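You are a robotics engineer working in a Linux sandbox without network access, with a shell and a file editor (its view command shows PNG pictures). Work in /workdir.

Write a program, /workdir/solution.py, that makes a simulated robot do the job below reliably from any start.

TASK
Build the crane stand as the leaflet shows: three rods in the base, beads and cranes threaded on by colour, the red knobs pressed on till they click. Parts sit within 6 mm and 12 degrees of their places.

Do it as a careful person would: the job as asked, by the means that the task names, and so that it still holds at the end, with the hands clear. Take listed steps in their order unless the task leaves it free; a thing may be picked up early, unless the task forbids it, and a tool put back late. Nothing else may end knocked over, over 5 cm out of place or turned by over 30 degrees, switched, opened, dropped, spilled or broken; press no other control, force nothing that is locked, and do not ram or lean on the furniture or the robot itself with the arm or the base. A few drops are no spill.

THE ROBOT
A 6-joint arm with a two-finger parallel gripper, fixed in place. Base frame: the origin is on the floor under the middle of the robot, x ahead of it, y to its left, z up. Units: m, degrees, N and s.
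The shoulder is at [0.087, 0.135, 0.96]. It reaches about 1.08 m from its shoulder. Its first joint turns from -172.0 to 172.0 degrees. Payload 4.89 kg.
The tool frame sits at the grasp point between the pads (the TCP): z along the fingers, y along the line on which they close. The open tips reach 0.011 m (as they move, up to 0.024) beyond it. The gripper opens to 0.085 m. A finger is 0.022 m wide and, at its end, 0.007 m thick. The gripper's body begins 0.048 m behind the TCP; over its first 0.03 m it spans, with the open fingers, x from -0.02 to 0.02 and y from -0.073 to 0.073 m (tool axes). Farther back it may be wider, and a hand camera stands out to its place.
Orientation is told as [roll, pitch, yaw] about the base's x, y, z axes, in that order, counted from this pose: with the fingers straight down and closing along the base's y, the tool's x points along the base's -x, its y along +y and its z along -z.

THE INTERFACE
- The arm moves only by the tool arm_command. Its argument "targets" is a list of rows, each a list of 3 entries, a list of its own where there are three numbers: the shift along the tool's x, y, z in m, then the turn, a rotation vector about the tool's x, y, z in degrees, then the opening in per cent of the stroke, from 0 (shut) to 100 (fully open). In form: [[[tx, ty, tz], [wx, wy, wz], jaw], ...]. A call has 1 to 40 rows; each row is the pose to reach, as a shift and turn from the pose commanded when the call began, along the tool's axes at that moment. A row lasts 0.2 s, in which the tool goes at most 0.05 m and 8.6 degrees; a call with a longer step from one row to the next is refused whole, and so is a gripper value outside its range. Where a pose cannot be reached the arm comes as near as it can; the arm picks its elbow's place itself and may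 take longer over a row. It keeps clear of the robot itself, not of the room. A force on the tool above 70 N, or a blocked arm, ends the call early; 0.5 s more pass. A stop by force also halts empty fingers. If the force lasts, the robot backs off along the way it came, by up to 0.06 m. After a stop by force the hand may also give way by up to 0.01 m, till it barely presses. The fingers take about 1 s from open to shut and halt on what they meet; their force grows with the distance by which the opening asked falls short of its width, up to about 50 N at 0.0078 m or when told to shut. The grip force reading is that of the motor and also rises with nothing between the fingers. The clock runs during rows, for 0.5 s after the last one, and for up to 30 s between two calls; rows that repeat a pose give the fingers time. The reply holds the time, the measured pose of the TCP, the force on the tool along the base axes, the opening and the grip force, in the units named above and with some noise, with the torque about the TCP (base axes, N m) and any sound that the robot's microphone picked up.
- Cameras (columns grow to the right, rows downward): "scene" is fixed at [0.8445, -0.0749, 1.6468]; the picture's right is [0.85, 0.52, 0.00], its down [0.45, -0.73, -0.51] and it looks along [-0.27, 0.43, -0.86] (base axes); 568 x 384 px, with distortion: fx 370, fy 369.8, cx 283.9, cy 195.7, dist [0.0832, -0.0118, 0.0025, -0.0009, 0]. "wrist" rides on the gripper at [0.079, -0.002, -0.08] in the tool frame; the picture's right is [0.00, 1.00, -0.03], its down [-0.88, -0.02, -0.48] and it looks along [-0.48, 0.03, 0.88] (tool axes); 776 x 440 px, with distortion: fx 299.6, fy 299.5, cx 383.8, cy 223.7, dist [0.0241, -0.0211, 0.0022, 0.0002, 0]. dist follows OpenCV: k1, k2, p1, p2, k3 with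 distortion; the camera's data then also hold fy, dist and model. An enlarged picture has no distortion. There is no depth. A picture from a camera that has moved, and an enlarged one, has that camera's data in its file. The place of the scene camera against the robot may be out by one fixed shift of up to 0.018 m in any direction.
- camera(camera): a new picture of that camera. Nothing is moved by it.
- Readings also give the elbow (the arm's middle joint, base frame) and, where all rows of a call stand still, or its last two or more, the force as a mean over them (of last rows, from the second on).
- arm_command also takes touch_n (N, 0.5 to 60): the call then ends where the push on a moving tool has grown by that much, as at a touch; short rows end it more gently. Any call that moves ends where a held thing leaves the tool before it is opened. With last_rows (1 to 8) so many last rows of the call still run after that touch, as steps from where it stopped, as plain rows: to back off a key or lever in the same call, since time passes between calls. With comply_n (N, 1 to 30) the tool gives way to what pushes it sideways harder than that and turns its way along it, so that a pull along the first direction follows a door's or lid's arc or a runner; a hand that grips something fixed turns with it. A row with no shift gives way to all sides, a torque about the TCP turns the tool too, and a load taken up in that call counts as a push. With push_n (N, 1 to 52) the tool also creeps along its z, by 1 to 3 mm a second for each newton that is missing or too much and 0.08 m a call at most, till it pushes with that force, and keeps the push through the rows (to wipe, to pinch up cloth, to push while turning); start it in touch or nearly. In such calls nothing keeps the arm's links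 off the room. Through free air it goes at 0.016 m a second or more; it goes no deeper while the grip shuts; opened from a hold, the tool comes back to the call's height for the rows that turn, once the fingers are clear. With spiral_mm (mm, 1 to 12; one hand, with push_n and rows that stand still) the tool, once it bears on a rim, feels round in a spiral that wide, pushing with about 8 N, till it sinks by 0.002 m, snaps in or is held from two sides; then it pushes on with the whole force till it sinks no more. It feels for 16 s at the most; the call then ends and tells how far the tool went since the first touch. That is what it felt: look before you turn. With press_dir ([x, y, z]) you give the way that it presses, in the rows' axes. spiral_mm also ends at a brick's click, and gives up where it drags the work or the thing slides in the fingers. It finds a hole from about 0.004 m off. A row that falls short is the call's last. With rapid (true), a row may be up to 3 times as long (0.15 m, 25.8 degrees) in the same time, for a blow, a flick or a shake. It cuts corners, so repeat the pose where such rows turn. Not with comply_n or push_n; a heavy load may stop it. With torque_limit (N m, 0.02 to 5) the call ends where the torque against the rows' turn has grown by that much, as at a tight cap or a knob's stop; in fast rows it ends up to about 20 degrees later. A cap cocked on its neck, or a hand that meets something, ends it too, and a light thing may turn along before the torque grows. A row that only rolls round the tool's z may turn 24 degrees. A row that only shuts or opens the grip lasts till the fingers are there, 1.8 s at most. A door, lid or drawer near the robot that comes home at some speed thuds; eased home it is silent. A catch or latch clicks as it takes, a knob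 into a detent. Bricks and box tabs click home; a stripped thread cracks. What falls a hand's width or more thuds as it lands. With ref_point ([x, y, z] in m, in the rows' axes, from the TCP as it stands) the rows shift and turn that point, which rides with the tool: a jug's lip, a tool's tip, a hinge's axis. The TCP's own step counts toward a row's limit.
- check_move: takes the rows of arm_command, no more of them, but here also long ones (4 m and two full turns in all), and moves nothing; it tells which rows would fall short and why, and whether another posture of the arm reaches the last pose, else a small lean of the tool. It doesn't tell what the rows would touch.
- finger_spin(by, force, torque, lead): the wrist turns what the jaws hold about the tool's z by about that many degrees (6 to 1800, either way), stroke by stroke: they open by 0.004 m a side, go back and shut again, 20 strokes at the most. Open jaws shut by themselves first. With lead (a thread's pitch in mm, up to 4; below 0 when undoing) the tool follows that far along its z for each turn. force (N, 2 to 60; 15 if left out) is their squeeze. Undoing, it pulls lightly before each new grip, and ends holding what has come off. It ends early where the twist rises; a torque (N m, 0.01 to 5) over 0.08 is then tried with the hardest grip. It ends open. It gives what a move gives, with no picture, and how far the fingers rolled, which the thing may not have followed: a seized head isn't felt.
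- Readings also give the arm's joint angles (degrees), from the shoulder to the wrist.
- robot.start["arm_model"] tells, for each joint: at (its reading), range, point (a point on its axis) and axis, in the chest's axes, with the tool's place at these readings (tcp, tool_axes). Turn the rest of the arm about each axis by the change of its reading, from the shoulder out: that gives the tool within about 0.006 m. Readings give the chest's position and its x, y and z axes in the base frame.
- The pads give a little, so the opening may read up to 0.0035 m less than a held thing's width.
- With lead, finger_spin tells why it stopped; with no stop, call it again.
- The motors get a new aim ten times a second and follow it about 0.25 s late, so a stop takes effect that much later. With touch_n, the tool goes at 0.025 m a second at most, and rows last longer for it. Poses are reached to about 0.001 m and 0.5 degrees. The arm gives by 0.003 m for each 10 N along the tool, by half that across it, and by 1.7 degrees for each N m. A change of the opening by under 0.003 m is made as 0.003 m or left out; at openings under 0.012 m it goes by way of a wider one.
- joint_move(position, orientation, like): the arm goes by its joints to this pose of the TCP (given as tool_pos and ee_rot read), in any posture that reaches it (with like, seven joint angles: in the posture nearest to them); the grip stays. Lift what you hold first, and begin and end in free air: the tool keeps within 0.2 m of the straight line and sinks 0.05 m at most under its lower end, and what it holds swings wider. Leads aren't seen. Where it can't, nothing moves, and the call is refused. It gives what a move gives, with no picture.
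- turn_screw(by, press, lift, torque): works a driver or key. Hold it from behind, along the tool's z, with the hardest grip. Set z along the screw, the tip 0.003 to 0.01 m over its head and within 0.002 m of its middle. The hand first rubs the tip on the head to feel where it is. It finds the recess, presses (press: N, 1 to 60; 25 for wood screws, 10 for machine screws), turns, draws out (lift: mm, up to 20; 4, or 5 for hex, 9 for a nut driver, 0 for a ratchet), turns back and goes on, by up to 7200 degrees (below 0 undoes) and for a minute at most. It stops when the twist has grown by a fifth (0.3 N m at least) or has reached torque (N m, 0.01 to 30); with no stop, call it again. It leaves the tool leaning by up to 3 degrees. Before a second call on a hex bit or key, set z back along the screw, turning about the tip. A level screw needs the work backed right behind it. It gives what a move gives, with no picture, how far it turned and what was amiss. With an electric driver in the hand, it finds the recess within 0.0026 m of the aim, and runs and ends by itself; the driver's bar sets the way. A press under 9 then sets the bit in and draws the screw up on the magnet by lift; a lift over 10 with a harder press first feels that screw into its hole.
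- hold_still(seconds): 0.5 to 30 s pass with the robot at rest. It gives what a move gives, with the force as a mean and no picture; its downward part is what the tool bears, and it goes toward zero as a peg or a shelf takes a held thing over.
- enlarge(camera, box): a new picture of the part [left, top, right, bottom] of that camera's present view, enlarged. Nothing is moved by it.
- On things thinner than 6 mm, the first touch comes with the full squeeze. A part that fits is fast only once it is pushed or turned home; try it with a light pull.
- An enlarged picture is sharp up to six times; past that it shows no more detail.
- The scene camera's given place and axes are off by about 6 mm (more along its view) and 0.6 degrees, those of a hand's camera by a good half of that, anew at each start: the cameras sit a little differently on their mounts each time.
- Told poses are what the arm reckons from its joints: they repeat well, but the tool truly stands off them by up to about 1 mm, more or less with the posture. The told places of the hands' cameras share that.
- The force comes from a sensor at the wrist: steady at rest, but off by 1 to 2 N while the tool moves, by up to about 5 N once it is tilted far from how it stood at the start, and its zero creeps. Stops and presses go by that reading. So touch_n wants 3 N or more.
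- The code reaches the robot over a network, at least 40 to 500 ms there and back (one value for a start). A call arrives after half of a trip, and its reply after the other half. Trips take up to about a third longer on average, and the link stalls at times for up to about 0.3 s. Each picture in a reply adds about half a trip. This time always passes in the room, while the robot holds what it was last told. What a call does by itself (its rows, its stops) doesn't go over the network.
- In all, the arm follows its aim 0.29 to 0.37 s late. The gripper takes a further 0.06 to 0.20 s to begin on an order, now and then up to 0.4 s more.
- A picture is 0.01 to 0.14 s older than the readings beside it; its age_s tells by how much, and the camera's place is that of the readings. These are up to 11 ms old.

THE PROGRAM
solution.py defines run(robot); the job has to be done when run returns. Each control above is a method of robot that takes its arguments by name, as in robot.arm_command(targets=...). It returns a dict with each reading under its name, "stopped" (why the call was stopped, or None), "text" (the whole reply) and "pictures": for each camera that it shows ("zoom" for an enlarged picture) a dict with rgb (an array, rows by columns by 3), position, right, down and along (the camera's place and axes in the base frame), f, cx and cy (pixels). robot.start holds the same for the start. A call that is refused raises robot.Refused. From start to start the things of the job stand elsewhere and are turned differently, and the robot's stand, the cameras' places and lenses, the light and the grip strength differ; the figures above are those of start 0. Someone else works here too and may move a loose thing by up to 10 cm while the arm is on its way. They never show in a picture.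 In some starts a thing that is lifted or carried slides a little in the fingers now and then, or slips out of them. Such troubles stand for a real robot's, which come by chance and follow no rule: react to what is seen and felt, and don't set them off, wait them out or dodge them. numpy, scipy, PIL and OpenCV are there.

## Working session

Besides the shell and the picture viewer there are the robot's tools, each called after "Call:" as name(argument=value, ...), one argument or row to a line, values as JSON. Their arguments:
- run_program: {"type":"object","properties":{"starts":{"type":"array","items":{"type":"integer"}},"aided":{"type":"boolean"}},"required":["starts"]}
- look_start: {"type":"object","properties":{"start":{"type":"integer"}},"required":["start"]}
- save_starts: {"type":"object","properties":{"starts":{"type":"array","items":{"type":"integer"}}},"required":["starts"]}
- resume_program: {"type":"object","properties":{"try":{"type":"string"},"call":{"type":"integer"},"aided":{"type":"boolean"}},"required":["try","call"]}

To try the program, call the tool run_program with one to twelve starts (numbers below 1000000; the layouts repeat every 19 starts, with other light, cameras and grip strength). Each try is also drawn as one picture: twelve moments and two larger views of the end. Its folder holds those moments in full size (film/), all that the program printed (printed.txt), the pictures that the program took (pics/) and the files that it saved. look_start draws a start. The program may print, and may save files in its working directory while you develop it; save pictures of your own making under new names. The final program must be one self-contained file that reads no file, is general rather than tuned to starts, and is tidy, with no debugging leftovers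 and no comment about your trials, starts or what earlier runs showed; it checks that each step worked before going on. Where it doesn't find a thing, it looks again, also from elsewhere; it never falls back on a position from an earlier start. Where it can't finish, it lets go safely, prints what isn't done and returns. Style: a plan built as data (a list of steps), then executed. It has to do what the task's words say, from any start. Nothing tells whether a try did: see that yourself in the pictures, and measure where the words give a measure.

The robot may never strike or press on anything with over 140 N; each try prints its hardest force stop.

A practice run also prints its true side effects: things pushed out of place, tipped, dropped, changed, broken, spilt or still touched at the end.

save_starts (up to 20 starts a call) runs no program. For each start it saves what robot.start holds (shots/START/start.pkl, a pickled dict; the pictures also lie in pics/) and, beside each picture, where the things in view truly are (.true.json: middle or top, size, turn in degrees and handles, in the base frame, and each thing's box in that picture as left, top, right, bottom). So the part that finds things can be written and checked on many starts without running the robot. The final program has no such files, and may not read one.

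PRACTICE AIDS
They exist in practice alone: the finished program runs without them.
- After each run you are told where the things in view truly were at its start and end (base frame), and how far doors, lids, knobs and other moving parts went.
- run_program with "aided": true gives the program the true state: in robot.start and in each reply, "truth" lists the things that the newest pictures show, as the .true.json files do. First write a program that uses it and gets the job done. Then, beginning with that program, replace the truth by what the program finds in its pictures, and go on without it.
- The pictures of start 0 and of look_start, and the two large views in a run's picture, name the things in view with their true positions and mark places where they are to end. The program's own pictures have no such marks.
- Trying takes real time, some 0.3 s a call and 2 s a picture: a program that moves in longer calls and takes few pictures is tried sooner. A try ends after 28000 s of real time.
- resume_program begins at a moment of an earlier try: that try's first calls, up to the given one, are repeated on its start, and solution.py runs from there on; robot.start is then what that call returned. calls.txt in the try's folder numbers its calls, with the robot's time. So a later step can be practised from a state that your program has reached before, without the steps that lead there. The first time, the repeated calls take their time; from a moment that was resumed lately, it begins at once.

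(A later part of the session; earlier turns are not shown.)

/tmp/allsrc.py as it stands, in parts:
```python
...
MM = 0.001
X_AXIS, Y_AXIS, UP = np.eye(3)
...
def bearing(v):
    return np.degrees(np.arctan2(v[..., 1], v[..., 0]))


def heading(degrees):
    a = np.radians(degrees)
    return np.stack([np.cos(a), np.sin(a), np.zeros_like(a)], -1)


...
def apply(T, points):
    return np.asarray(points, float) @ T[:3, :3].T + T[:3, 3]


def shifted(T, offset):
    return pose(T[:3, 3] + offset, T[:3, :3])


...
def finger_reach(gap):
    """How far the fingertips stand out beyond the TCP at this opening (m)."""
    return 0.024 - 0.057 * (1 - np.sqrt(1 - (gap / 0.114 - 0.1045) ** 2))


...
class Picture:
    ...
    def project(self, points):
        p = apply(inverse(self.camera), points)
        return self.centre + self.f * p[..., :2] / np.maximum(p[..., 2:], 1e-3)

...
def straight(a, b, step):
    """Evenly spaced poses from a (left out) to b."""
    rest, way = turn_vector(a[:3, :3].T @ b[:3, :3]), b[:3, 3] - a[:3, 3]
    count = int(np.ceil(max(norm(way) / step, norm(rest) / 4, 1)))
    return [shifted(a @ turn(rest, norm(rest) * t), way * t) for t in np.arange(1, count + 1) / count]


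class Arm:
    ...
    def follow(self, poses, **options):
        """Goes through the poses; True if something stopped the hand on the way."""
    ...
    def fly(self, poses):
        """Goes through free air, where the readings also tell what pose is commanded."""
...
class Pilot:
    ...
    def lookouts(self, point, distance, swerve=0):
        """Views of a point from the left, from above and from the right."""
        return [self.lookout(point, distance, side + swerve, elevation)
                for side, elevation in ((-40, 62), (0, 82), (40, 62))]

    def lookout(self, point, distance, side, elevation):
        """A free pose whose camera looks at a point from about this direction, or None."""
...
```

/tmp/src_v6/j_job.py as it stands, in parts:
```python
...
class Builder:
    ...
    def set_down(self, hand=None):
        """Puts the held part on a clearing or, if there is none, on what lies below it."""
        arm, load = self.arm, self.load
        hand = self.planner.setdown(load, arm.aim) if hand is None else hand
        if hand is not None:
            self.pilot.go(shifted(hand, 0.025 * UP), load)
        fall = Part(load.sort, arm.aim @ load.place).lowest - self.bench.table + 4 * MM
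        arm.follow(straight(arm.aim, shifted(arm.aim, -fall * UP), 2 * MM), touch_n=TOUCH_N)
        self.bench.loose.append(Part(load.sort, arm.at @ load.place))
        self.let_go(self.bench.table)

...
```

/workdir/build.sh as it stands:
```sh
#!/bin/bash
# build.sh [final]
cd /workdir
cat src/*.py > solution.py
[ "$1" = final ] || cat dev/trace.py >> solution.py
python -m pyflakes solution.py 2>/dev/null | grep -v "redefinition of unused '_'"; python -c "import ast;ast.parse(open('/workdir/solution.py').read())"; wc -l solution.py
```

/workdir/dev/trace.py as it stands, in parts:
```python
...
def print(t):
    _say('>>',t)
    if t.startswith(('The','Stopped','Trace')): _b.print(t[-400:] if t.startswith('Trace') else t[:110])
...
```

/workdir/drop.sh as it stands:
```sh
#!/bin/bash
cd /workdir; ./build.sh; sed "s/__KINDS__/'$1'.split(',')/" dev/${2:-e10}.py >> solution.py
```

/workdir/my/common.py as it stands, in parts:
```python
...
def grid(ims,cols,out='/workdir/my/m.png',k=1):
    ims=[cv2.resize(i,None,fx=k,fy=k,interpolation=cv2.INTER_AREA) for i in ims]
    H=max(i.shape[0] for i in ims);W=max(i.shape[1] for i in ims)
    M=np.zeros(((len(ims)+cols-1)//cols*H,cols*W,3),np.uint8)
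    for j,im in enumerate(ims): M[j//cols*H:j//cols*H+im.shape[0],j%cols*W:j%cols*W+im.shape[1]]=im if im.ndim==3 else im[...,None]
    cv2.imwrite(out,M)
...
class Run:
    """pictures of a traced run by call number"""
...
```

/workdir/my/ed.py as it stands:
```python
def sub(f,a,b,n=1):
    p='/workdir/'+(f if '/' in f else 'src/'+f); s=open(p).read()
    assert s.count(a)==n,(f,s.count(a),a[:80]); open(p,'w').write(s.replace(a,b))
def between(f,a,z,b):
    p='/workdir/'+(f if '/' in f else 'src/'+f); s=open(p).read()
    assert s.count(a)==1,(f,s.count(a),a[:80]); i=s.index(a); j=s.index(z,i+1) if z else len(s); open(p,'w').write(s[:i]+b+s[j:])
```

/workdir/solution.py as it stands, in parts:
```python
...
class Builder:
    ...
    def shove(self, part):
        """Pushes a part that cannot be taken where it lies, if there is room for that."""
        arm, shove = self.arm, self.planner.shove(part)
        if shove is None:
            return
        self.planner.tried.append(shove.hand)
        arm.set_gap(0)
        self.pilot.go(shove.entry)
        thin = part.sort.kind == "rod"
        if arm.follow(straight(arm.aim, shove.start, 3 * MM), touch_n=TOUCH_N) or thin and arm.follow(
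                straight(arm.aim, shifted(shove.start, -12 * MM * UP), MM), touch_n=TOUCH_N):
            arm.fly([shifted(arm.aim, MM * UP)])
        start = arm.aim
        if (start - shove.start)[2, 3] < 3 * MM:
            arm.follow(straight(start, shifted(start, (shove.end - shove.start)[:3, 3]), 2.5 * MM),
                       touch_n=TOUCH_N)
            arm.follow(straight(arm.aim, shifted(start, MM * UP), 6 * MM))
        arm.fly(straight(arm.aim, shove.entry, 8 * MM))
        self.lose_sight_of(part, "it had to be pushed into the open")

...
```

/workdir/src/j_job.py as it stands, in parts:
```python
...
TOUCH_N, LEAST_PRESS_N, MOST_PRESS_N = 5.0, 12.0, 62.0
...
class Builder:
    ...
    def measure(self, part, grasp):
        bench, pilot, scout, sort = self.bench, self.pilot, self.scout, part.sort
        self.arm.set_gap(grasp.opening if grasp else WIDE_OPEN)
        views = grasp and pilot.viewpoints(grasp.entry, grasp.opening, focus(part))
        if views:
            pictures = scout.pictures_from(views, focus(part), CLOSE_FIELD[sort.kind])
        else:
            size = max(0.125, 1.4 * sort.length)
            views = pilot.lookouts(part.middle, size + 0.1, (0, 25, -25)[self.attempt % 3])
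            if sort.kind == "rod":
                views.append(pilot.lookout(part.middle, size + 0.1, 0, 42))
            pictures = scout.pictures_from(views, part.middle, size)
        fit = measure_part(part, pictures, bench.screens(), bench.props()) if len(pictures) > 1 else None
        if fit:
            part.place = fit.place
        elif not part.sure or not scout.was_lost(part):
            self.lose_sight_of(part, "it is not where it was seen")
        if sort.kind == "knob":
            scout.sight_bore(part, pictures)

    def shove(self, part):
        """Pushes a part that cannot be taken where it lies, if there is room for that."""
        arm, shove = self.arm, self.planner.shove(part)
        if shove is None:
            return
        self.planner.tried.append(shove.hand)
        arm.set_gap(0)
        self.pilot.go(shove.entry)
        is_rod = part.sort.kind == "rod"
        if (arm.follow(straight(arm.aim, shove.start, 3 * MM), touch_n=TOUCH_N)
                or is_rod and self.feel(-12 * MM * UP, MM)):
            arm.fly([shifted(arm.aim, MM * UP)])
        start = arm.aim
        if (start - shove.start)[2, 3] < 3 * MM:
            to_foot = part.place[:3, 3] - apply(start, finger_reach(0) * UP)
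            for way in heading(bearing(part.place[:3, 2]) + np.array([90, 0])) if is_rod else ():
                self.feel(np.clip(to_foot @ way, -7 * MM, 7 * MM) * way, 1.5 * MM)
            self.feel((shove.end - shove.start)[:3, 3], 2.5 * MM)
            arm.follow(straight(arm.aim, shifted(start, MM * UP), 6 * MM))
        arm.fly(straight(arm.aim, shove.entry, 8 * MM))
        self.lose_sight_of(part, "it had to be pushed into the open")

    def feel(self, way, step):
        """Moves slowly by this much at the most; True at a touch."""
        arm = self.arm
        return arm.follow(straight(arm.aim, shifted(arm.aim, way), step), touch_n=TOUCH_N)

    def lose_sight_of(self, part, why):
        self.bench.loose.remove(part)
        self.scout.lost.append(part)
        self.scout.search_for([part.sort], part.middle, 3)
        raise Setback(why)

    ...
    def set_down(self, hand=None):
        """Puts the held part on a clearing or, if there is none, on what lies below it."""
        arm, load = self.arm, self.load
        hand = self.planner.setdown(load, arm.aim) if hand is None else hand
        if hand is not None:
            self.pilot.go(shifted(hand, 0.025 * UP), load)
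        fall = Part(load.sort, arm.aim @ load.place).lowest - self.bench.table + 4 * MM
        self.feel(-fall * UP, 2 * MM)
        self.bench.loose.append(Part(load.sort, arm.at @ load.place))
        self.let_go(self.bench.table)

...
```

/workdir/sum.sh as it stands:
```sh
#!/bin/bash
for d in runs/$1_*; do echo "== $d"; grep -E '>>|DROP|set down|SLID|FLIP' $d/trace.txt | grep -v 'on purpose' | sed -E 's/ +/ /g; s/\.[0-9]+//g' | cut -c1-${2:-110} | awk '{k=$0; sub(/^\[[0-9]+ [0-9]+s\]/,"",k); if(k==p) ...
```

```bash
cd /workdir/my && export OMP_NUM_THREADS=1 && python - <<'E'
from ed import *
F='j_job.py'
sub(F,'''            views = pilot.lookouts(part.middle, size + 0.1, (0, 25, -25)[self.attempt % 3])
''','''            views = pilot.lookouts(part.middle, size + 0.1, (0, 25, -25)[self.attempt % 3])
            if sort.kind == "rod":
                views.append(pilot.lookout(part.middle, size + 0.1, 0, 42))
''')
between(F,'''        thin = part.sort.kind == "rod"
''','''        arm.fly(straight(arm.aim, shove.entry, 8 * MM))
''','''        is_rod = part.sort.kind == "rod"
        if (arm.follow(straight(arm.aim, shove.start, 3 * MM), touch_n=TOUCH_N)
                or is_rod and self.feel(-12 * MM * UP, MM)):
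            arm.fly([shifted(arm.aim, MM * UP)])
        start = arm.aim
        if (start - shove.start)[2, 3] < 3 * MM:
            to_foot = part.place[:3, 3] - apply(start, finger_reach(0) * UP)
            for way in heading(bearing(part.place[:3, 2]) + np.array([90, 0])) if is_rod else ():
                self.feel(np.clip(to_foot @ way, -7 * MM, 7 * MM) * way, 1.5 * MM)
            self.feel((shove.end - shove.start)[:3, 3], 2.5 * MM)
            arm.follow(straight(arm.aim, shifted(start, MM * UP), 6 * MM))
''')
sub(F,'''    def lose_sight_of(self, part, why):''','''    def feel(self, way, step):
        """Moves slowly by this much at the most; True at a touch."""
        arm = self.arm
        return arm.follow(straight(arm.aim, shifted(arm.aim, way), step), touch_n=TOUCH_N)

    def lose_sight_of(self, part, why):''')
sub(F,'''        arm.follow(straight(arm.aim, shifted(arm.aim, -fall * UP), 2 * MM), touch_n=TOUCH_N)
''','''        self.feel(-fall * UP, 2 * MM)
''')
E
tail -7 ../dev/trace.py; python mkresume.py 023_start1007 91 1
```

```text
_run=run
def run(robot):
    _R=_Robot(robot)
    try: _run(_R)
    except Exception: print(_tb.format_exc())
    _say('END real %.0f s'%(_time.time()-_T0),_LOG[-1][2].get('clock'))
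    if type(robot).__name__!='Replay': _pickle.dump((_R.start,_LOG),open('calls.pkl','wb'))
2499 solution.py
state of 91
```

Call:
resume_program(
  try="023_start1007",
  call=91,
  aided=true,
)

```text
start 1007: the program ran to its end; ended at 758 s after 195 calls; force stops 0; side effects: none; picture: runs/026_start1007/film.png
truly, at the start (base frame, m): slate crane base middle [0.603, 0.394, 0.754], turned -49.0 degrees; brass rod middle [0.834, 0.298, 0.822], turned -14.0 degrees; white paper bead middle [0.732, 0.181, 0.761], turned -123.0 degrees; small red crane middle [0.49, 0.753, 0.764], turned -126.0 degrees; white paper bead middle [0.725, 0.106, 0.761], turned 120.0 degrees; small purple crane middle [0.431, 0.646, 0.772], turned 47.0 degrees; brass rod middle [0.88, 0.265, 0.822], turned 66.0 degrees; white paper bead middle [0.799, 0.14, 0.761], turned -20.0 degrees; small yellow crane middle [0.362, 0.571, 0.772], turned 47.0 degrees; white paper bead middle [0.785, 0.221, 0.761], turned 8.0 degrees; small orange crane middle [0.292, 0.496, 0.772], turned 47.0 degrees; brass rod middle [0.93, 0.249, 0.822], turned 76.0 degrees; white paper bead middle [0.815, 0.105, 0.761], turned -147.0 degrees; small blue crane middle [0.274, 0.652, 0.772], turned 47.0 degrees; white paper bead middle [0.898, 0.152, 0.761], turned -79.0 degrees; small green crane middle [0.204, 0.577, 0.772], turned 47.0 degrees
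truly, at the end (base frame, m): slate crane base middle [0.603, 0.394, 0.754], turned -49.0 degrees; white paper bead middle [0.732, 0.181, 0.761], turned -123.0 degrees; small red crane middle [0.49, 0.753, 0.764], turned -126.0 degrees; white paper bead middle [0.725, 0.106, 0.761], turned 120.0 degrees; small purple crane middle [0.431, 0.646, 0.772], turned 47.0 degrees; brass rod middle [0.68, 0.305, 0.822], turned 148.0 degrees; white paper bead middle [0.799, 0.14, 0.761], turned -20.0 degrees; white paper bead middle [0.785, 0.221, 0.761], turned 8.0 degrees; brass rod middle [0.603, 0.394, 0.822], turned 91.0 degrees; white paper bead middle [0.815, 0.105, 0.761], turned -147.0 degrees; small blue crane middle [0.274, 0.652, 0.772], turned 47.0 degrees; white paper bead middle [0.898, 0.152, 0.761], turned -79.0 degrees; small green crane middle [0.204, 0.577, 0.772], turned 47.0 degrees; red end knob middle [0.68, 0.138, 0.758], turned -146.0 degrees; red end knob middle [0.775, 0.28, 0.758], turned 174.0 degrees; red end knob middle [0.842, 0.121, 0.758], turned 155.0 degrees
The steps are done
```

```bash
cd /workdir && grep -v register runs/026_start1007/trace.txt | sed -E 's/: the force on the tool changed by as much as was aske? None//; s/ +/ /g' | cut -c1-130 | head -70
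```

```text
[1 1s] colours ['red', 'yellow', 'blue', 'purple', 'orange', 'green']
[1 1s] base score 1.0528364469667082
[1 1s] STEP put the rod (right)
[9 5s] measure rod score 0.80/0.73 at [843.51 483.16 748. ] lean 91.5 yaw -115.3 moved [ 0.55 1.03 -3.35]
[9 7s] >> shove rod [ 19.5 228.91 -20.32] lean 55 by [-51.55 -39.59 0. ]
[14 7s] ! stopped in row 10 [-2.3 -0.1 1. ] [849.4 461.1 763.4]
[27 17s] >> put the rod (right): it had to be pushed into the open
[35 22s] measure rod score 0.72/0.68 at [845.06 483.79 744.37] lean 89.5 yaw -152.9 moved [ 1.63 0.91 -4.97]
[35 23s] >> shove rod [ 20.12 229.78 -21.45] lean 24 by [ 51.58 -39.55 0. ]
[39 23s] ! stopped in row 9 [-1.6 0.1 -0.1] [830.2 474.2 767.1]
[41 23s] ! stopped in row 5 [-0.8 0.3 0.9] [833.1 477.2 768.3]
[52 33s] >> put the rod (right): it had to be pushed into the open
[60 38s] measure rod score 0.83/0.76 at [847.47 483.8 745.37] lean 91.3 yaw -110.9 moved [ 0.11 -1.38 -2.65]
[60 40s] >> shove rod [ 21.96 229.98 -22.75] lean 24 by [-38.65 -52.26 0. ]
[64 40s] ! stopped in row 8 [-2.4 -1.4 1.5] [852.9 464.2 766.7]
[77 49s] >> put the rod (right): it had to be pushed into the open
[85 53s] measure rod score 0.74/0.59 at [831.44 487.53 743.44] lean 91.1 yaw 7.9 moved [ 1.04 1.35 -3.55]
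[85 55s] >> shove rod [ 7.77 227.66 -24.35] lean 42 by [-54.19 -35.89 0. ]
[89 55s] ! stopped in row 10 [-1.1 0.2 0.6] [842.8 467.4 760.9]
[102 64s] >> put the rod (right): it had to be pushed into the open
[110 68s] measure rod score 0.72/0.63 at [825.17 495.32 744.43] lean 91.3 yaw -25.6 moved [-6.6 5.01 2.68]
[110 70s] >> shove rod [ -2.08 226.29 -23.65] lean 0 by [-53.56 -36.84 0. ]
[114 70s] ! stopped in row 8 [0.1 0.1 0.4] [832.7 475.6 763.8]
[127 79s] >> put the rod (right): it had to be pushed into the open
[135 85s] measure rod score 0.86/0.66 at [766.82 511.87 745.39] lean 90.7 yaw -110.1 moved [-2.35 0.88 0.68]
[135 87s] >> shove rod [-53.26 195.15 -22.01] lean 0 by [ 3.99 -64.88 0. ]
[139 87s] ! stopped in row 10 [-0.1 -0.7 -0.7] [780.1 525.3 763.9]
[152 97s] >> put the rod (right): it had to be pushed into the open
[160 102s] measure rod score 0.84/0.72 at [719.24 479.58 745.14] lean 90.6 yaw -153.3 moved [-1.44 0.21 -0.11]
[160 105s] take cost 163 tilt 0 skew 0 open 8.8 aside in [ 0. 0. 25.] q [ 32. 62. 51. 113. 90. -73.]
[165 105s] taken gap 3.60 width 3.79
[167 106s] ! stopped in row 17 [-0.3 -0.7 -0.7] [474.7 306.3 764.5]
[169 106s] set down rod [467.19 306.71 744.64] lean 90 height 2.4
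[169 106s] >> put the rod (right): it had to be set down for a better grip
[178 111s] measure rod score 0.80/0.70 at [393.43 311.85 738.7 ] lean 88.5 yaw 49.0 moved [-0.22 0.76 -3.98]
[178 113s] take cost 27 tilt 32 skew 0 open 13.8 in [ 0. 0. 26.] q [ 16. 39. 96. 104. 80. 16.]
[181 113s] ! stopped in row 7 [ 0.9 -0.6 -0.3] [504.6 305.4 766.3]
[184 113s] taken gap 3.90 width 3.79
[188 114s] shape score 0.92/0.91 at [681.54 305.94 768.43] lean 0.3 yaw 0.0 moved [-0.26 -0.74 2. ]
[189 114s] load SLID rod 0.78 [-1.75 -0.9 -0.68] [-0.5 0.97 0. ]
[191 114s] lower True (0, 0) drop 0.0 vs seat [ 1.63 -0.19 -0.32] F [ 1.8 1.3 -0.6] q [ 16. 42. 121. 221. 92. 2.]
[195 114s] shape score 0.93/0.93 at [680.82 305.64 895.68] lean 0.1 yaw -48.5 moved [-0.72 -0.3 -0.14]
[195 114s] >> The steps are done
[195 114s] END real 672 s None
```

```bash
cd /workdir && cp -r src /tmp/src_v7 && cat dev/e10.py && ./drop.sh crane1,crane2 e10
```

```text
# dev: open the gripper on purpose while carrying, at chosen steps
_DROP={'steps':None,'armed':False}
_KINDS=__KINDS__
_old_do=Builder.do; _old_go=Pilot.go
def _do(s,step):
    if _DROP['steps'] is None:
        _DROP['rng']=rng=np.random.default_rng(int(s.bench.base[0,3]*1e6)); _DROP['n']=-1
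        groups={'rod':[0,1,2],'bead1':[3,4,5],'crane1':[6,7,8],'bead2':[9,10,11],'crane2':[12,13,14],'knob':[15,16,17]}
        _DROP['steps']={int(rng.choice(groups[k])) for k in _KINDS}
    if step.action=='put':
        _DROP['n']+=1; _DROP['armed']=_DROP['n'] in _DROP['steps']
    return _old_do(s,step)
def _go(s,goal,load=None):
    if load is None or not _DROP['armed']: return _old_go(s,goal,load)
    _DROP['armed']=False; arm=s.arm; P=s.route(goal,load); k=int(len(P)*_DROP['rng'].uniform(.05,1))
    if k>30: arm.follow(P[:k-30]); P=P[k-30:]; k=30
    P=(P+[P[-1]]*3)[:k+3]; wide=load.sort.width+0.006
    rows=[[t[:3,3].tolist(),turn_vector(t[:3,:3]).tolist(),float(100*(arm.opening if i<k else wide)/0.085)] for i,t in enumerate(inverse(arm.aim)@P)]
    arm.note(arm.robot.arm_command(targets=rows)); arm.aim=arm.at; arm.opening=wide
    _say('DROP',load.sort.name,apply(inverse(s.bench.base),arm.at[:3,3])*1000)
    raise Slipped('dropped on purpose')
Builder.do=_do; Pilot.go=_go
2499 solution.py
```

Call:
run_program(
  starts=[9,10,11,12],
  aided=true,
)

```text
start 9: the program ran to its end; ended at 4776 s after 1403 calls; force stops 0; side effects: none; picture: runs/027_start9/film.png
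truly, at the start (base frame, m): slate crane base middle [0.644, 0.416, 0.745], turned -169.0 degrees; brass rod middle [0.891, 0.308, 0.811], turned 21.0 degrees; white paper bead middle [0.762, 0.191, 0.752], turned 69.0 degrees; small red crane middle [0.46, 0.769, 0.763], turned 35.0 degrees; white paper bead middle [0.835, 0.29, 0.752], turned -39.0 degrees; small blue crane middle [0.379, 0.712, 0.763], turned 35.0 degrees; brass rod middle [0.941, 0.286, 0.811], turned 172.0 degrees; white paper bead middle [0.824, 0.05, 0.752], turned -109.0 degrees; small yellow crane middle [0.445, 0.616, 0.763], turned 35.0 degrees; white paper bead middle [0.885, 0.278, 0.752], turned -29.0 degrees; small orange crane middle [0.363, 0.56, 0.763], turned 35.0 degrees; brass rod middle [0.991, 0.215, 0.811], turned 92.0 degrees; white paper bead middle [0.874, 0.068, 0.752], turned 154.0 degrees; small green crane middle [0.297, 0.656, 0.763], turned 35.0 degrees; white paper bead middle [0.915, 0.199, 0.752], turned 132.0 degrees; small purple crane middle [0.527, 0.673, 0.763], turned 35.0 degrees
truly, at the end (base frame, m): slate crane base middle [0.644, 0.416, 0.745], turned -169.0 degrees; white paper bead middle [0.644, 0.416, 0.771], turned 93.0 degrees; small red crane middle [0.532, 0.394, 0.808], turned 11.0 degrees; white paper bead middle [0.532, 0.394, 0.771], turned -36.0 degrees; small blue crane middle [0.532, 0.394, 0.864], turned 12.0 degrees; white paper bead middle [0.757, 0.439, 0.828], turned 49.0 degrees; small yellow crane middle [0.645, 0.416, 0.808], turned 12.0 degrees; white paper bead middle [0.644, 0.416, 0.828], turned 75.0 degrees; small orange crane middle [0.644, 0.416, 0.864], turned 12.0 degrees; white paper bead middle [0.757, 0.438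, 0.771], turned -162.0 degrees; small green crane middle [0.757, 0.438, 0.808], turned 10.0 degrees; white paper bead middle [0.531, 0.395, 0.828], turned 157.0 degrees; small purple crane middle [0.757, 0.439, 0.864], turned 11.0 degrees; red end knob middle [0.644, 0.416, 0.884], turned -142.0 degrees; red end knob middle [0.757, 0.438, 0.884], turned -38.0 degrees; red end knob middle [0.531, 0.394, 0.884], turned 145.0 degrees
The crane stand is built.

start 10: the program ran to its end; ended at 1129 s after 518 calls; force stops 0; side effects: none; picture: runs/027_start10/film.png
truly, at the start (base frame, m): slate crane base middle [0.634, 0.502, 0.747], turned -76.0 degrees; brass rod middle [0.906, 0.363, 0.811], turned 158.0 degrees; white paper bead middle [0.769, 0.332, 0.746], turned -17.0 degrees; small red crane middle [0.482, 0.818, 0.765], turned 37.0 degrees; white paper bead middle [0.822, 0.183, 0.754], turned 96.0 degrees; small green crane middle [0.246, 0.713, 0.757], turned -52.0 degrees; brass rod middle [0.94, 0.323, 0.811], turned 100.0 degrees; white paper bead middle [0.804, 0.242, 0.754], turned -70.0 degrees; small yellow crane middle [0.473, 0.67, 0.765], turned 37.0 degrees; white paper bead middle [0.878, 0.18, 0.754], turned 146.0 degrees; small blue crane middle [0.406, 0.76, 0.765], turned 37.0 degrees; brass rod middle [0.979, 0.285, 0.811], turned 6.0 degrees; white paper bead middle [0.887, 0.279, 0.754], turned 113.0 degrees; small orange crane middle [0.327, 0.6, 0.757], turned 175.0 degrees; white paper bead middle [0.776, 0.123, 0.754], turned -173.0 degrees; small purple crane middle [0.55, 0.728, 0.765], turned 37.0 degrees
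truly, at the end (base frame, m): slate crane base middle [0.634, 0.502, 0.747], turned -76.0 degrees; white paper bead middle [0.606, 0.61, 0.773], turned 165.0 degrees; small red crane middle [0.607, 0.609, 0.808], turned -76.0 degrees; white paper bead middle [0.607, 0.609, 0.827], turned 156.0 degrees; small green crane middle [0.606, 0.61, 0.862], turned -76.0 degrees; white paper bead middle [0.661, 0.395, 0.827], turned -8.0 degrees; small yellow crane middle [0.634, 0.502, 0.808], turned -76.0 degrees; white paper bead middle [0.661, 0.394, 0.773], turned 160.0 degrees; small blue crane middle [0.633, 0.502, 0.862], turned -76.0 degrees; white paper bead middle [0.634, 0.502, 0.827], turned 98.0 degrees; small orange crane middle [0.661, 0.395, 0.808], turned -76.0 degrees; white paper bead middle [0.633, 0.502, 0.773], turned -141.0 degrees; small purple crane middle [0.661, 0.395, 0.862], turned -75.0 degrees; red end knob middle [0.606, 0.609, 0.881], turned -27.0 degrees; red end knob middle [0.634, 0.502, 0.882], turned 145.0 degrees; red end knob middle [0.661, 0.395, 0.882], turned 54.0 degrees
The crane stand is built.

start 11: the program ran to its end; ended at 1144 s after 518 calls; force stops 0; side effects: none; picture: runs/027_start11/film.png
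truly, at the start (base frame, m): slate crane base middle [0.618, 0.526, 0.747], turned -152.0 degrees; brass rod middle [0.888, 0.377, 0.811], turned 13.0 degrees; white paper bead middle [0.787, 0.247, 0.754], turned -155.0 degrees; small red crane middle [0.451, 0.78, 0.765], turned 43.0 degrees; white paper bead middle [0.851, 0.322, 0.754], turned 136.0 degrees; small purple crane middle [0.538, 0.861, 0.757], turned 68.0 degrees; brass rod middle [0.931, 0.345, 0.811], turned -75.0 degrees; white paper bead middle [0.698, 0.249, 0.754], turned 95.0 degrees; small yellow crane middle [0.459, 0.633, 0.765], turned 43.0 degrees; white paper bead middle [0.83, 0.277, 0.754], turned -14.0 degrees; small orange crane middle [0.389, 0.567, 0.765], turned 43.0 degrees; brass rod middle [0.964, 0.262, 0.811], turned 101.0 degrees; white paper bead middle [0.902, 0.17, 0.754], turned 121.0 degrees; small blue crane middle [0.382, 0.714, 0.765], turned 43.0 degrees; white paper bead middle [0.951, 0.288, 0.754], turned -151.0 degrees; small green crane middle [0.312, 0.649, 0.765], turned 43.0 degrees
truly, at the end (base frame, m): slate crane base middle [0.618, 0.526, 0.747], turned -152.0 degrees; white paper bead middle [0.521, 0.473, 0.827], turned -137.0 degrees; small red crane middle [0.521, 0.473, 0.808], turned 29.0 degrees; white paper bead middle [0.617, 0.526, 0.827], turned 166.0 degrees; small purple crane middle [0.52, 0.473, 0.862], turned 28.0 degrees; white paper bead middle [0.714, 0.578, 0.773], turned 98.0 degrees; small yellow crane middle [0.617, 0.525, 0.808], turned 28.0 degrees; white paper bead middle [0.618, 0.526, 0.773], turned 23.0 degrees; small orange crane middle [0.618, 0.525, 0.862], turned 28.0 degrees; white paper bead middle [0.521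, 0.473, 0.773], turned 132.0 degrees; small blue crane middle [0.714, 0.578, 0.808], turned 28.0 degrees; white paper bead middle [0.715, 0.578, 0.827], turned -91.0 degrees; small green crane middle [0.715, 0.578, 0.862], turned 28.0 degrees; red end knob middle [0.521, 0.473, 0.881], turned 3.0 degrees; red end knob middle [0.715, 0.578, 0.881], turned -93.0 degrees; red end knob middle [0.618, 0.526, 0.881], turned 166.0 degrees
The crane stand is built.

start 12: the program ran to its end; ended at 1108 s after 469 calls; force stops 0; side effects: none; picture: runs/027_start12/film.png
truly, at the start (base frame, m): slate crane base middle [0.595, 0.427, 0.761], turned -85.0 degrees; brass rod middle [0.869, 0.307, 0.829], turned -115.0 degrees; white paper bead middle [0.678, 0.212, 0.768], turned 37.0 degrees; small red crane middle [0.466, 0.849, 0.771], turned -93.0 degrees; white paper bead middle [0.822, 0.264, 0.768], turned 157.0 degrees; small blue crane middle [0.324, 0.694, 0.779], turned 45.0 degrees; brass rod middle [0.895, 0.276, 0.829], turned 109.0 degrees; white paper bead middle [0.752, 0.178, 0.768], turned 155.0 degrees; small yellow crane middle [0.408, 0.609, 0.779], turned 45.0 degrees; white paper bead middle [0.784, 0.207, 0.768], turned -130.0 degrees; small orange crane middle [0.336, 0.537, 0.779], turned 45.0 degrees; brass rod middle [0.924, 0.215, 0.829], turned 178.0 degrees; white paper bead middle [0.786, 0.11, 0.768], turned 136.0 degrees; small purple crane middle [0.48, 0.681, 0.779], turned 45.0 degrees; white paper bead middle [0.711, 0.11, 0.768], turned -21.0 degrees; small green crane middle [0.167, 0.675, 0.771], turned -153.0 degrees
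truly, at the end (base frame, m): slate crane base middle [0.595, 0.427, 0.761], turned -85.0 degrees; white paper bead middle [0.595, 0.428, 0.846], turned 67.0 degrees; small red crane middle [0.585, 0.544, 0.825], turned -85.0 degrees; white paper bead middle [0.605, 0.311, 0.788], turned 158.0 degrees; small blue crane middle [0.586, 0.545, 0.883], turned -85.0 degrees; white paper bead middle [0.596, 0.428, 0.788], turned -170.0 degrees; small yellow crane middle [0.595, 0.428, 0.825], turned -85.0 degrees; white paper bead middle [0.586, 0.545, 0.846], turned -99.0 degrees; small orange crane middle [0.595, 0.427, 0.883], turned -85.0 degrees; brass rod middle [0.605, 0.31, 0.829], turned -167.0 degrees; white paper bead middle [0.605, 0.31, 0.846], turned 106.0 degrees; small purple crane middle [0.605, 0.31, 0.825], turned -85.0 degrees; white paper bead middle [0.586, 0.545, 0.788], turned 4.0 degrees; small green crane middle [0.605, 0.31, 0.883], turned -85.0 degrees; red end knob middle [0.585, 0.545, 0.904], turned 28.0 degrees; red end knob middle [0.595, 0.427, 0.903], turned 141.0 degrees
The crane stand is built.
```

```bash
cd /workdir && ./sum.sh 027; grep -h END runs/027_*/trace.txt
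```

```text
== runs/027_start10
[61 40s] load SLID rod 0 [ 0 0 -11] [ 0 -0 -0. ]
[99 59s] >> put the bead (left): it is not where it was seen
[180 77s] DROP red crane [-195 -2 186]
[288 123s] >> put the bead (middle): it slipped out of the fingers
[386 138s] DROP purple crane [130 -35 190]
[518 163s] >> The crane stand is built.
== runs/027_start11
[177 51s] DROP yellow crane [ 19 35 188]
[192 60s] >> put the yellow crane (middle): it is not seen in its place
[312 87s] DROP purple crane [ 58 294 145]
[417 107s] >> put the knob (middle): the fingers met something
[454 112s] >> put the knob (right): the fingers met something
   x3
[518 125s] >> The crane stand is built.
== runs/027_start12
[177 61s] DROP yellow crane [ -6 -86 180]
[344 109s] DROP green crane [-121 -286 120]
[469 135s] >> The crane stand is built.
== runs/027_start9
[177 57s] DROP yellow crane [-136 210 150]
[243 103s] >> put the bead (left): the fingers missed it
[280 166s] >> put the bead (left): it slipped out of the fingers
[429 444s] >> put the bead (right): it is not where it was seen
   x4
[830 1385s] >> shove bead [-142 -28 -26] None
[830 1385s] >> put the bead (right): the hand cannot get at it
[898 1539s] >> put the bead (right): it is not where it was seen
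   x3
[1147 2071s] set down bead [594 248 738] lean 88 height 0
[1147 2071s] >> put the bead (right): it had to be set down for a better grip
[1204 2084s] DROP blue crane [-123 113 168]
[1403 2135s] >> The crane stand is built.
[518 163s] END real 1394 s None
[518 125s] END real 1376 s None
[469 135s] END real 1390 s None
[1403 2135s] END real 5374 s None
```

```bash
cd /workdir && awk -F'[][ ]' '$2>=225 && $2<=1160' runs/027_start9/trace.txt | grep -E 'bead|register' | grep -v 'in place\|load' | sed -E 's/ +/ /g; s/ rod0//; s/ kno3.*//; s/\.[0-9]+ / /g' | cut -c1-100 | awk '{k=$1; if(k==p && /register/){last=$0}else{if(last)print last; last=$0}; p=k} END{print last}' | head -60; echo; awk -F'[][ ]' '$2>=410 && $2<=485' runs/027_start11/trace.txt | grep -E 'take|stopped|measure|>>' | sed -E 's/: the force on the tool changed by as much as was aske? None//; s/ +/ /g' | cut -c1-120
```

```text
[226 93s] STEP put the bead (left)
[231 94s] measure bead score 0.92/0 at [823 50 738.41] lean 0 yaw 0 moved [ 0 -0 -1.72]
[243 103s] register [0 0 0.74] bea3
[243 103s] >> put the bead (left): the fingers missed it
[248 104s] measure bead score 0.91/0 at [852 45 738.07] lean 0 yaw 0 moved [-0 0 -1.16]
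[262 120s] register [0 0 0.74] bea2
[268 133s] register [0 0 0.74] bea2
[274 153s] register [0 0 0.74] bea3?
[280 166s] register [0 0 0.74] bea3?
[280 166s] >> put the bead (left): it slipped out of the fingers
[285 172s] measure bead score 0.86/0 at [914 198 738.34] lean 0 yaw -0 moved [ 0 0 -0 ]
[300 173s] inplace bead True 0.82/0 [-0 0 0. ] [0. 0. 0.]
[300 173s] STEP put the bead (middle)
[305 179s] measure bead score 0.81/0 at [884 278 737.63] lean 0 yaw -0 moved [ 2 -1 -3.42]
[320 184s] inplace bead True 0.68/0 [-0 -0 0. ] [0. 0. 0.]
[320 184s] STEP put the bead (right)
[327 199s] register [0 0 0.74] bea1?
[333 217s] register [0 0 0.74] bea1?
[339 232s] register [0 0 0.74] bea1*?
[345 250s] register [0 0 0.74] bea1*?
[351 266s] register [0 0 0.74] bea1*?
[357 282s] register [0 0 0.74] bea1*?
[363 304s] register [0 0 0.74] bea1*?
[369 321s] register [0 0 0.74] bea1*?
[375 337s] register [0 0 0.74] bea1*?
[381 354s] register [0 0 0.74] bea1*?
[387 372s] register [0 0 0.74] bea1*?
[391 383s] register [0 0 0.74] bea1*?
[397 400s] register [0 0 0.74] bea1*?
[403 416s] register [ 0 -0 0.74] bea1*?
[417 418s] measure bead None moved None
[421 427s] register [ 0 -0 0.74] bea0
[427 443s] register [0 0 0.74] bea0
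[429 444s] >> put the bead (right): it is not where it was seen
[435 459s] register [ 0 -0 0.74] bea0
[441 473s] register [ 0 -0 0.74] bea0
[447 490s] register [0 0 0.74] bea0
[455 506s] register [0 0 0.74] bea1*?
[461 521s] register [0 0 0.74] bea1*?
[467 537s] register [0 0 0.74] bea1*?
[473 551s] register [0 0 0.74] bea1*?
[479 565s] register [0 0 0.74] bea1*?
[485 580s] register [0 0 0.74] bea1*?
[491 604s] register [0 0 0.74] bea1*?
[497 621s] register [0 0 0.74] bea1*?
[503 640s] register [0 0 0.74] bea1*?
[509 658s] register [0 0 0.74] bea1*?
[519 661s] measure bead None moved None
[525 679s] register [0 0 0.74] bea0
[531 696s] register [0 0 0.74] bea0
[535 708s] register [0 0 0.74] bea0
[535 708s] >> put the bead (right): it is not where it was seen
[541 730s] register [0 0 0.74] bea0
[547 749s] register [0 0 0.74] bea0
[553 766s] register [0 0 0.74] bea0
[559 784s] register [0 0 0.74] bea1*?
[565 800s] register [0 0 0.74] bea1*?
[573 813s] register [0 0 0.74] bea1*?
[581 825s] register [0 0 0.74] bea1*?
[587 840s] register [0 0 0.74] bea1*?

[414 107s] measure knob score 0.90/0.88 at [734.76 160.5 733.29] lean 0.0 yaw -0.0 moved [-0.24 0.58 0.85]
[414 107s] take cost 0 tilt -0 skew 0 open 26.6 in [ 0. 0. 29.] q [ 2. 43. 89. 133. 90. 2.]
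[416 107s] ! stopped in row 10 [-0.1 0.8 1.1] [735.3 160.4 765.2]
[417 107s] >> put the knob (middle): the fingers met something
[421 109s] measure knob score 0.96/0.96 at [793. 163.61 740.84] lean 0.0 yaw 0.0 moved [ 0.25 -0.05 -0.3 ]
[421 109s] take cost 0 tilt -0 skew 0 open 26.6 in [ 0. 0. 29.] q [ 2. 49. 77. 126. 90. 2.]
[425 109s] taken gap 16.80 width 16.61
[451 112s] measure knob score 0.91/0.91 at [734.77 160.52 733.09] lean 0.0 yaw -0.0 moved [ 0.01 0.02 -0.21]
[451 112s] take cost 0 tilt -0 skew 0 open 26.6 in [ 0. 0. 29.] q [ 2. 43. 89. 133. 90. 2.]
[453 112s] ! stopped in row 9 [-0.1 0.5 0.8] [735.1 160.7 765.3]
[454 112s] >> put the knob (right): the fingers met something
[458 114s] measure knob score 0.92/0.91 at [734.67 160.7 733.69] lean 0.0 yaw 0.0 moved [-0.1 0.18 0.61]
[458 114s] take cost 1 tilt -0 skew 0 open 26.6 in [ 0. 0. 29.] q [ 2. 43. 89. 133. 90. -43.]
[460 114s] ! stopped in row 10 [-0.2 0.5 1.3] [734.4 160.4 765.4]
[461 114s] >> put the knob (right): the fingers met something
[465 116s] measure knob score 0.87/0.86 at [734.46 160.79 733.47] lean 0.0 yaw -0.0 moved [-0.21 0.1 -0.22]
[465 117s] take cost 3 tilt -0 skew 0 open 26.6 in [ 0. 0. 29.] q [ 2. 43. 89. 133. 90. -88.]
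[467 117s] ! stopped in row 10 [-0.8 0.8 1.2] [734.8 160.9 765.1]
[468 117s] >> put the knob (right): the fingers met something
[472 118s] measure knob score 0.88/0.87 at [734.33 160.44 734.12] lean 0.0 yaw 0.0 moved [-0.13 -0.36 0.64]
[472 119s] take cost 4 tilt 0 skew 0 open 26.6 in [ 0. 0. 29.] q [ 2. 43. 89. 133. 90. -133.]
[474 119s] ! stopped in row 9 [-0.7 -0.1 1.1] [734.2 160.1 765.2]
[477 119s] taken gap 16.80 width 16.61
```

```bash
cd /workdir && awk -F'[][ ]' '$2>=248 && $2<=1160' runs/027_start9/trace.txt | grep -E 'measure bead s|take|stopped|thud' | sed -E 's/: the force on the tool changed by as much as was aske? None//; s/ +/ /g' | cut -c1-140; awk -F'[][ ]' '($2>=255 && $2<=282) || ($2>1110 && $2<1140)' runs/027_start9/trace.txt | grep register | cut -c1-60 | uniq; cd my; export OMP_NUM_THREADS=1; python - <<'E'
from common import *
R=Run('027_start9')
seen={}
for c in R.calls:
    if 255<c<1140:
        for t in R.L[c-1][2].get('truth') or []:
            if 'bead' in t['name']: seen.setdefault(tuple(np.round(t['centre'],2)),[]).append(c)
for k,v in seen.items(): print(np.array(k),len(v),v[:8])
E
```

```text
[248 104s] measure bead score 0.91/0.86 at [852.83 45.21 738.07] lean 0.0 yaw 0.0 moved [-0.13 0.34 -1.16]
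[248 104s] take cost 2 tilt -0 skew 0 open 25.4 in [ 0. 0. 34.] q [ -6. 54. 66. 121. 90. -51.]
[252 104s] taken gap 14.70 width 15.37
[255 104s] ! stopped in row 5: the held thing left the tool; the commanded pose is thud, thud [0.3 0.7 0.6] [530.7 435.4 937.9]
[285 172s] measure bead score 0.86/0.85 at [914.69 198.95 738.34] lean 0.0 yaw -0.0 moved [ 0.45 0.6 -0.8 ]
[285 172s] take cost 4 tilt -0 skew 0 open 20.4 in [ 0. 0. 34.] q [ 4. 67. 40. 107. 90. 4.]
[289 172s] taken gap 15.70 width 15.37
[305 179s] measure bead score 0.81/0.76 at [884.59 278.15 737.63] lean 0.0 yaw -0.0 moved [ 2.29 -1.12 -3.42]
[305 183s] take cost 39 tilt 20 skew 0 open 20.4 in [ 7. -23. 76.] q [ 3. 67. 42. 104. 71. 76.]
[309 184s] taken gap 15.70 width 15.37
[830 1377s] measure bead score 0.65/0.42 at [522.41 363.75 731.15] lean 92.2 yaw 22.6 moved [-1.68 6.21 -8.71]
[1137 2071s] take cost 202 tilt 56 skew 87 open 36.0 aside in [-2. 58. 49.] q [ 44. 60. 59. 74. 128. -32.]
[1142 2071s] taken gap 25.30 width 15.37
[1145 2071s] ! stopped in row 19 [ 0.9 -2.3 2.6] [600.1 238.9 755.1]
[1154 2074s] measure bead score 0.79/0.72 at [605.33 254.83 738.19] lean 90.2 yaw -53.8 moved [ 0.19 -0.49 -0.74]
[1154 2077s] take cost 31 tilt -32 skew 0 open 25.4 in [ 0. 0. 28.] q [ 6. 38. 129. 196. 76. -23.]
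[1159 2077s] taken gap 14.40 width 15.37
[262 112s] register [0.53 0.44 0.74] bea2 kno3 ora1 blu1 pur
[262 120s] register [0.53 0.44 0.74] bea2 kno3 ora1 blu1 pur
[268 126s] register [0.56 0.36 0.74] bea2 kno3 ora1 blu1 pur
[268 133s] register [0.56 0.36 0.74] bea2 kno3 ora1 blu1 pur
[274 145s] register [0.41 0.51 0.74] bea3? kno3 ora1 blu1 pu
[274 153s] register [0.41 0.51 0.74] bea3? kno3 ora1 blu1 pu
[280 159s] register [0.76 0.5  0.74] bea3? kno3 ora1 blu1 pu
[280 166s] register [0.76 0.5  0.74] bea3? kno3 ora1 blu1 pu
[1123 2041s] register [0.73 0.4  0.74] bea0 kno3 ora1 blu1 p
[1123 2050s] register [0.73 0.4  0.74] bea1* kno3 ora1 blu1 
[0.64 0.42 0.77] 441 [258, 260, 262, 264, 266, 268, 270, 272]
[0.53 0.39 0.77] 441 [258, 260, 262, 264, 266, 268, 270, 272]
[0.54 0.42 0.77] 441 [258, 260, 262, 264, 266, 268, 270, 272]
[0.88 0.28 0.75] 20 [258, 260, 262, 264, 266, 268, 270, 272]
[0.76 0.44 0.77] 441 [258, 260, 262, 264, 266, 268, 270, 272]
[0.92 0.2  0.75] 14 [258, 260, 262, 264, 266, 268, 270, 272]
[0.57 0.37 0.92] 1 [291]
[0.53 0.43 0.92] 2 [293, 294]
[0.53 0.39 0.83] 424 [300, 303, 305, 311, 313, 314, 320, 323]
[0.68 0.4  0.92] 1 [311]
[0.64 0.46 0.92] 2 [313, 314]
[0.64 0.42 0.83] 418 [320, 323, 325, 327, 329, 331, 333, 335]
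```

```bash
cd /workdir/my; export OMP_NUM_THREADS=1; python - <<'E'
from common import *
R=Run('027_start9'); ims=[]
for c in [258,260,262,264,266,268,323,325,327,1119,1121,1123]:
    P=R(c)[0]; u,v=P.project(np.array([[.54,.42,.77]]))[0].astype(int)
    im=cv2.copyMakeBorder(P.rgb[:,:,::-1],200,200,200,200,0)[v+130:v+270,u+130:u+270].copy(); cv2.circle(im,(70,70),22,(255,0,255)); cv2.putText(im,str(c),(2,12),0,.45,(255,0,255),1); ims.append(im)
grid(ims,6,k=1.5)
E
```

```text
(no output)
```

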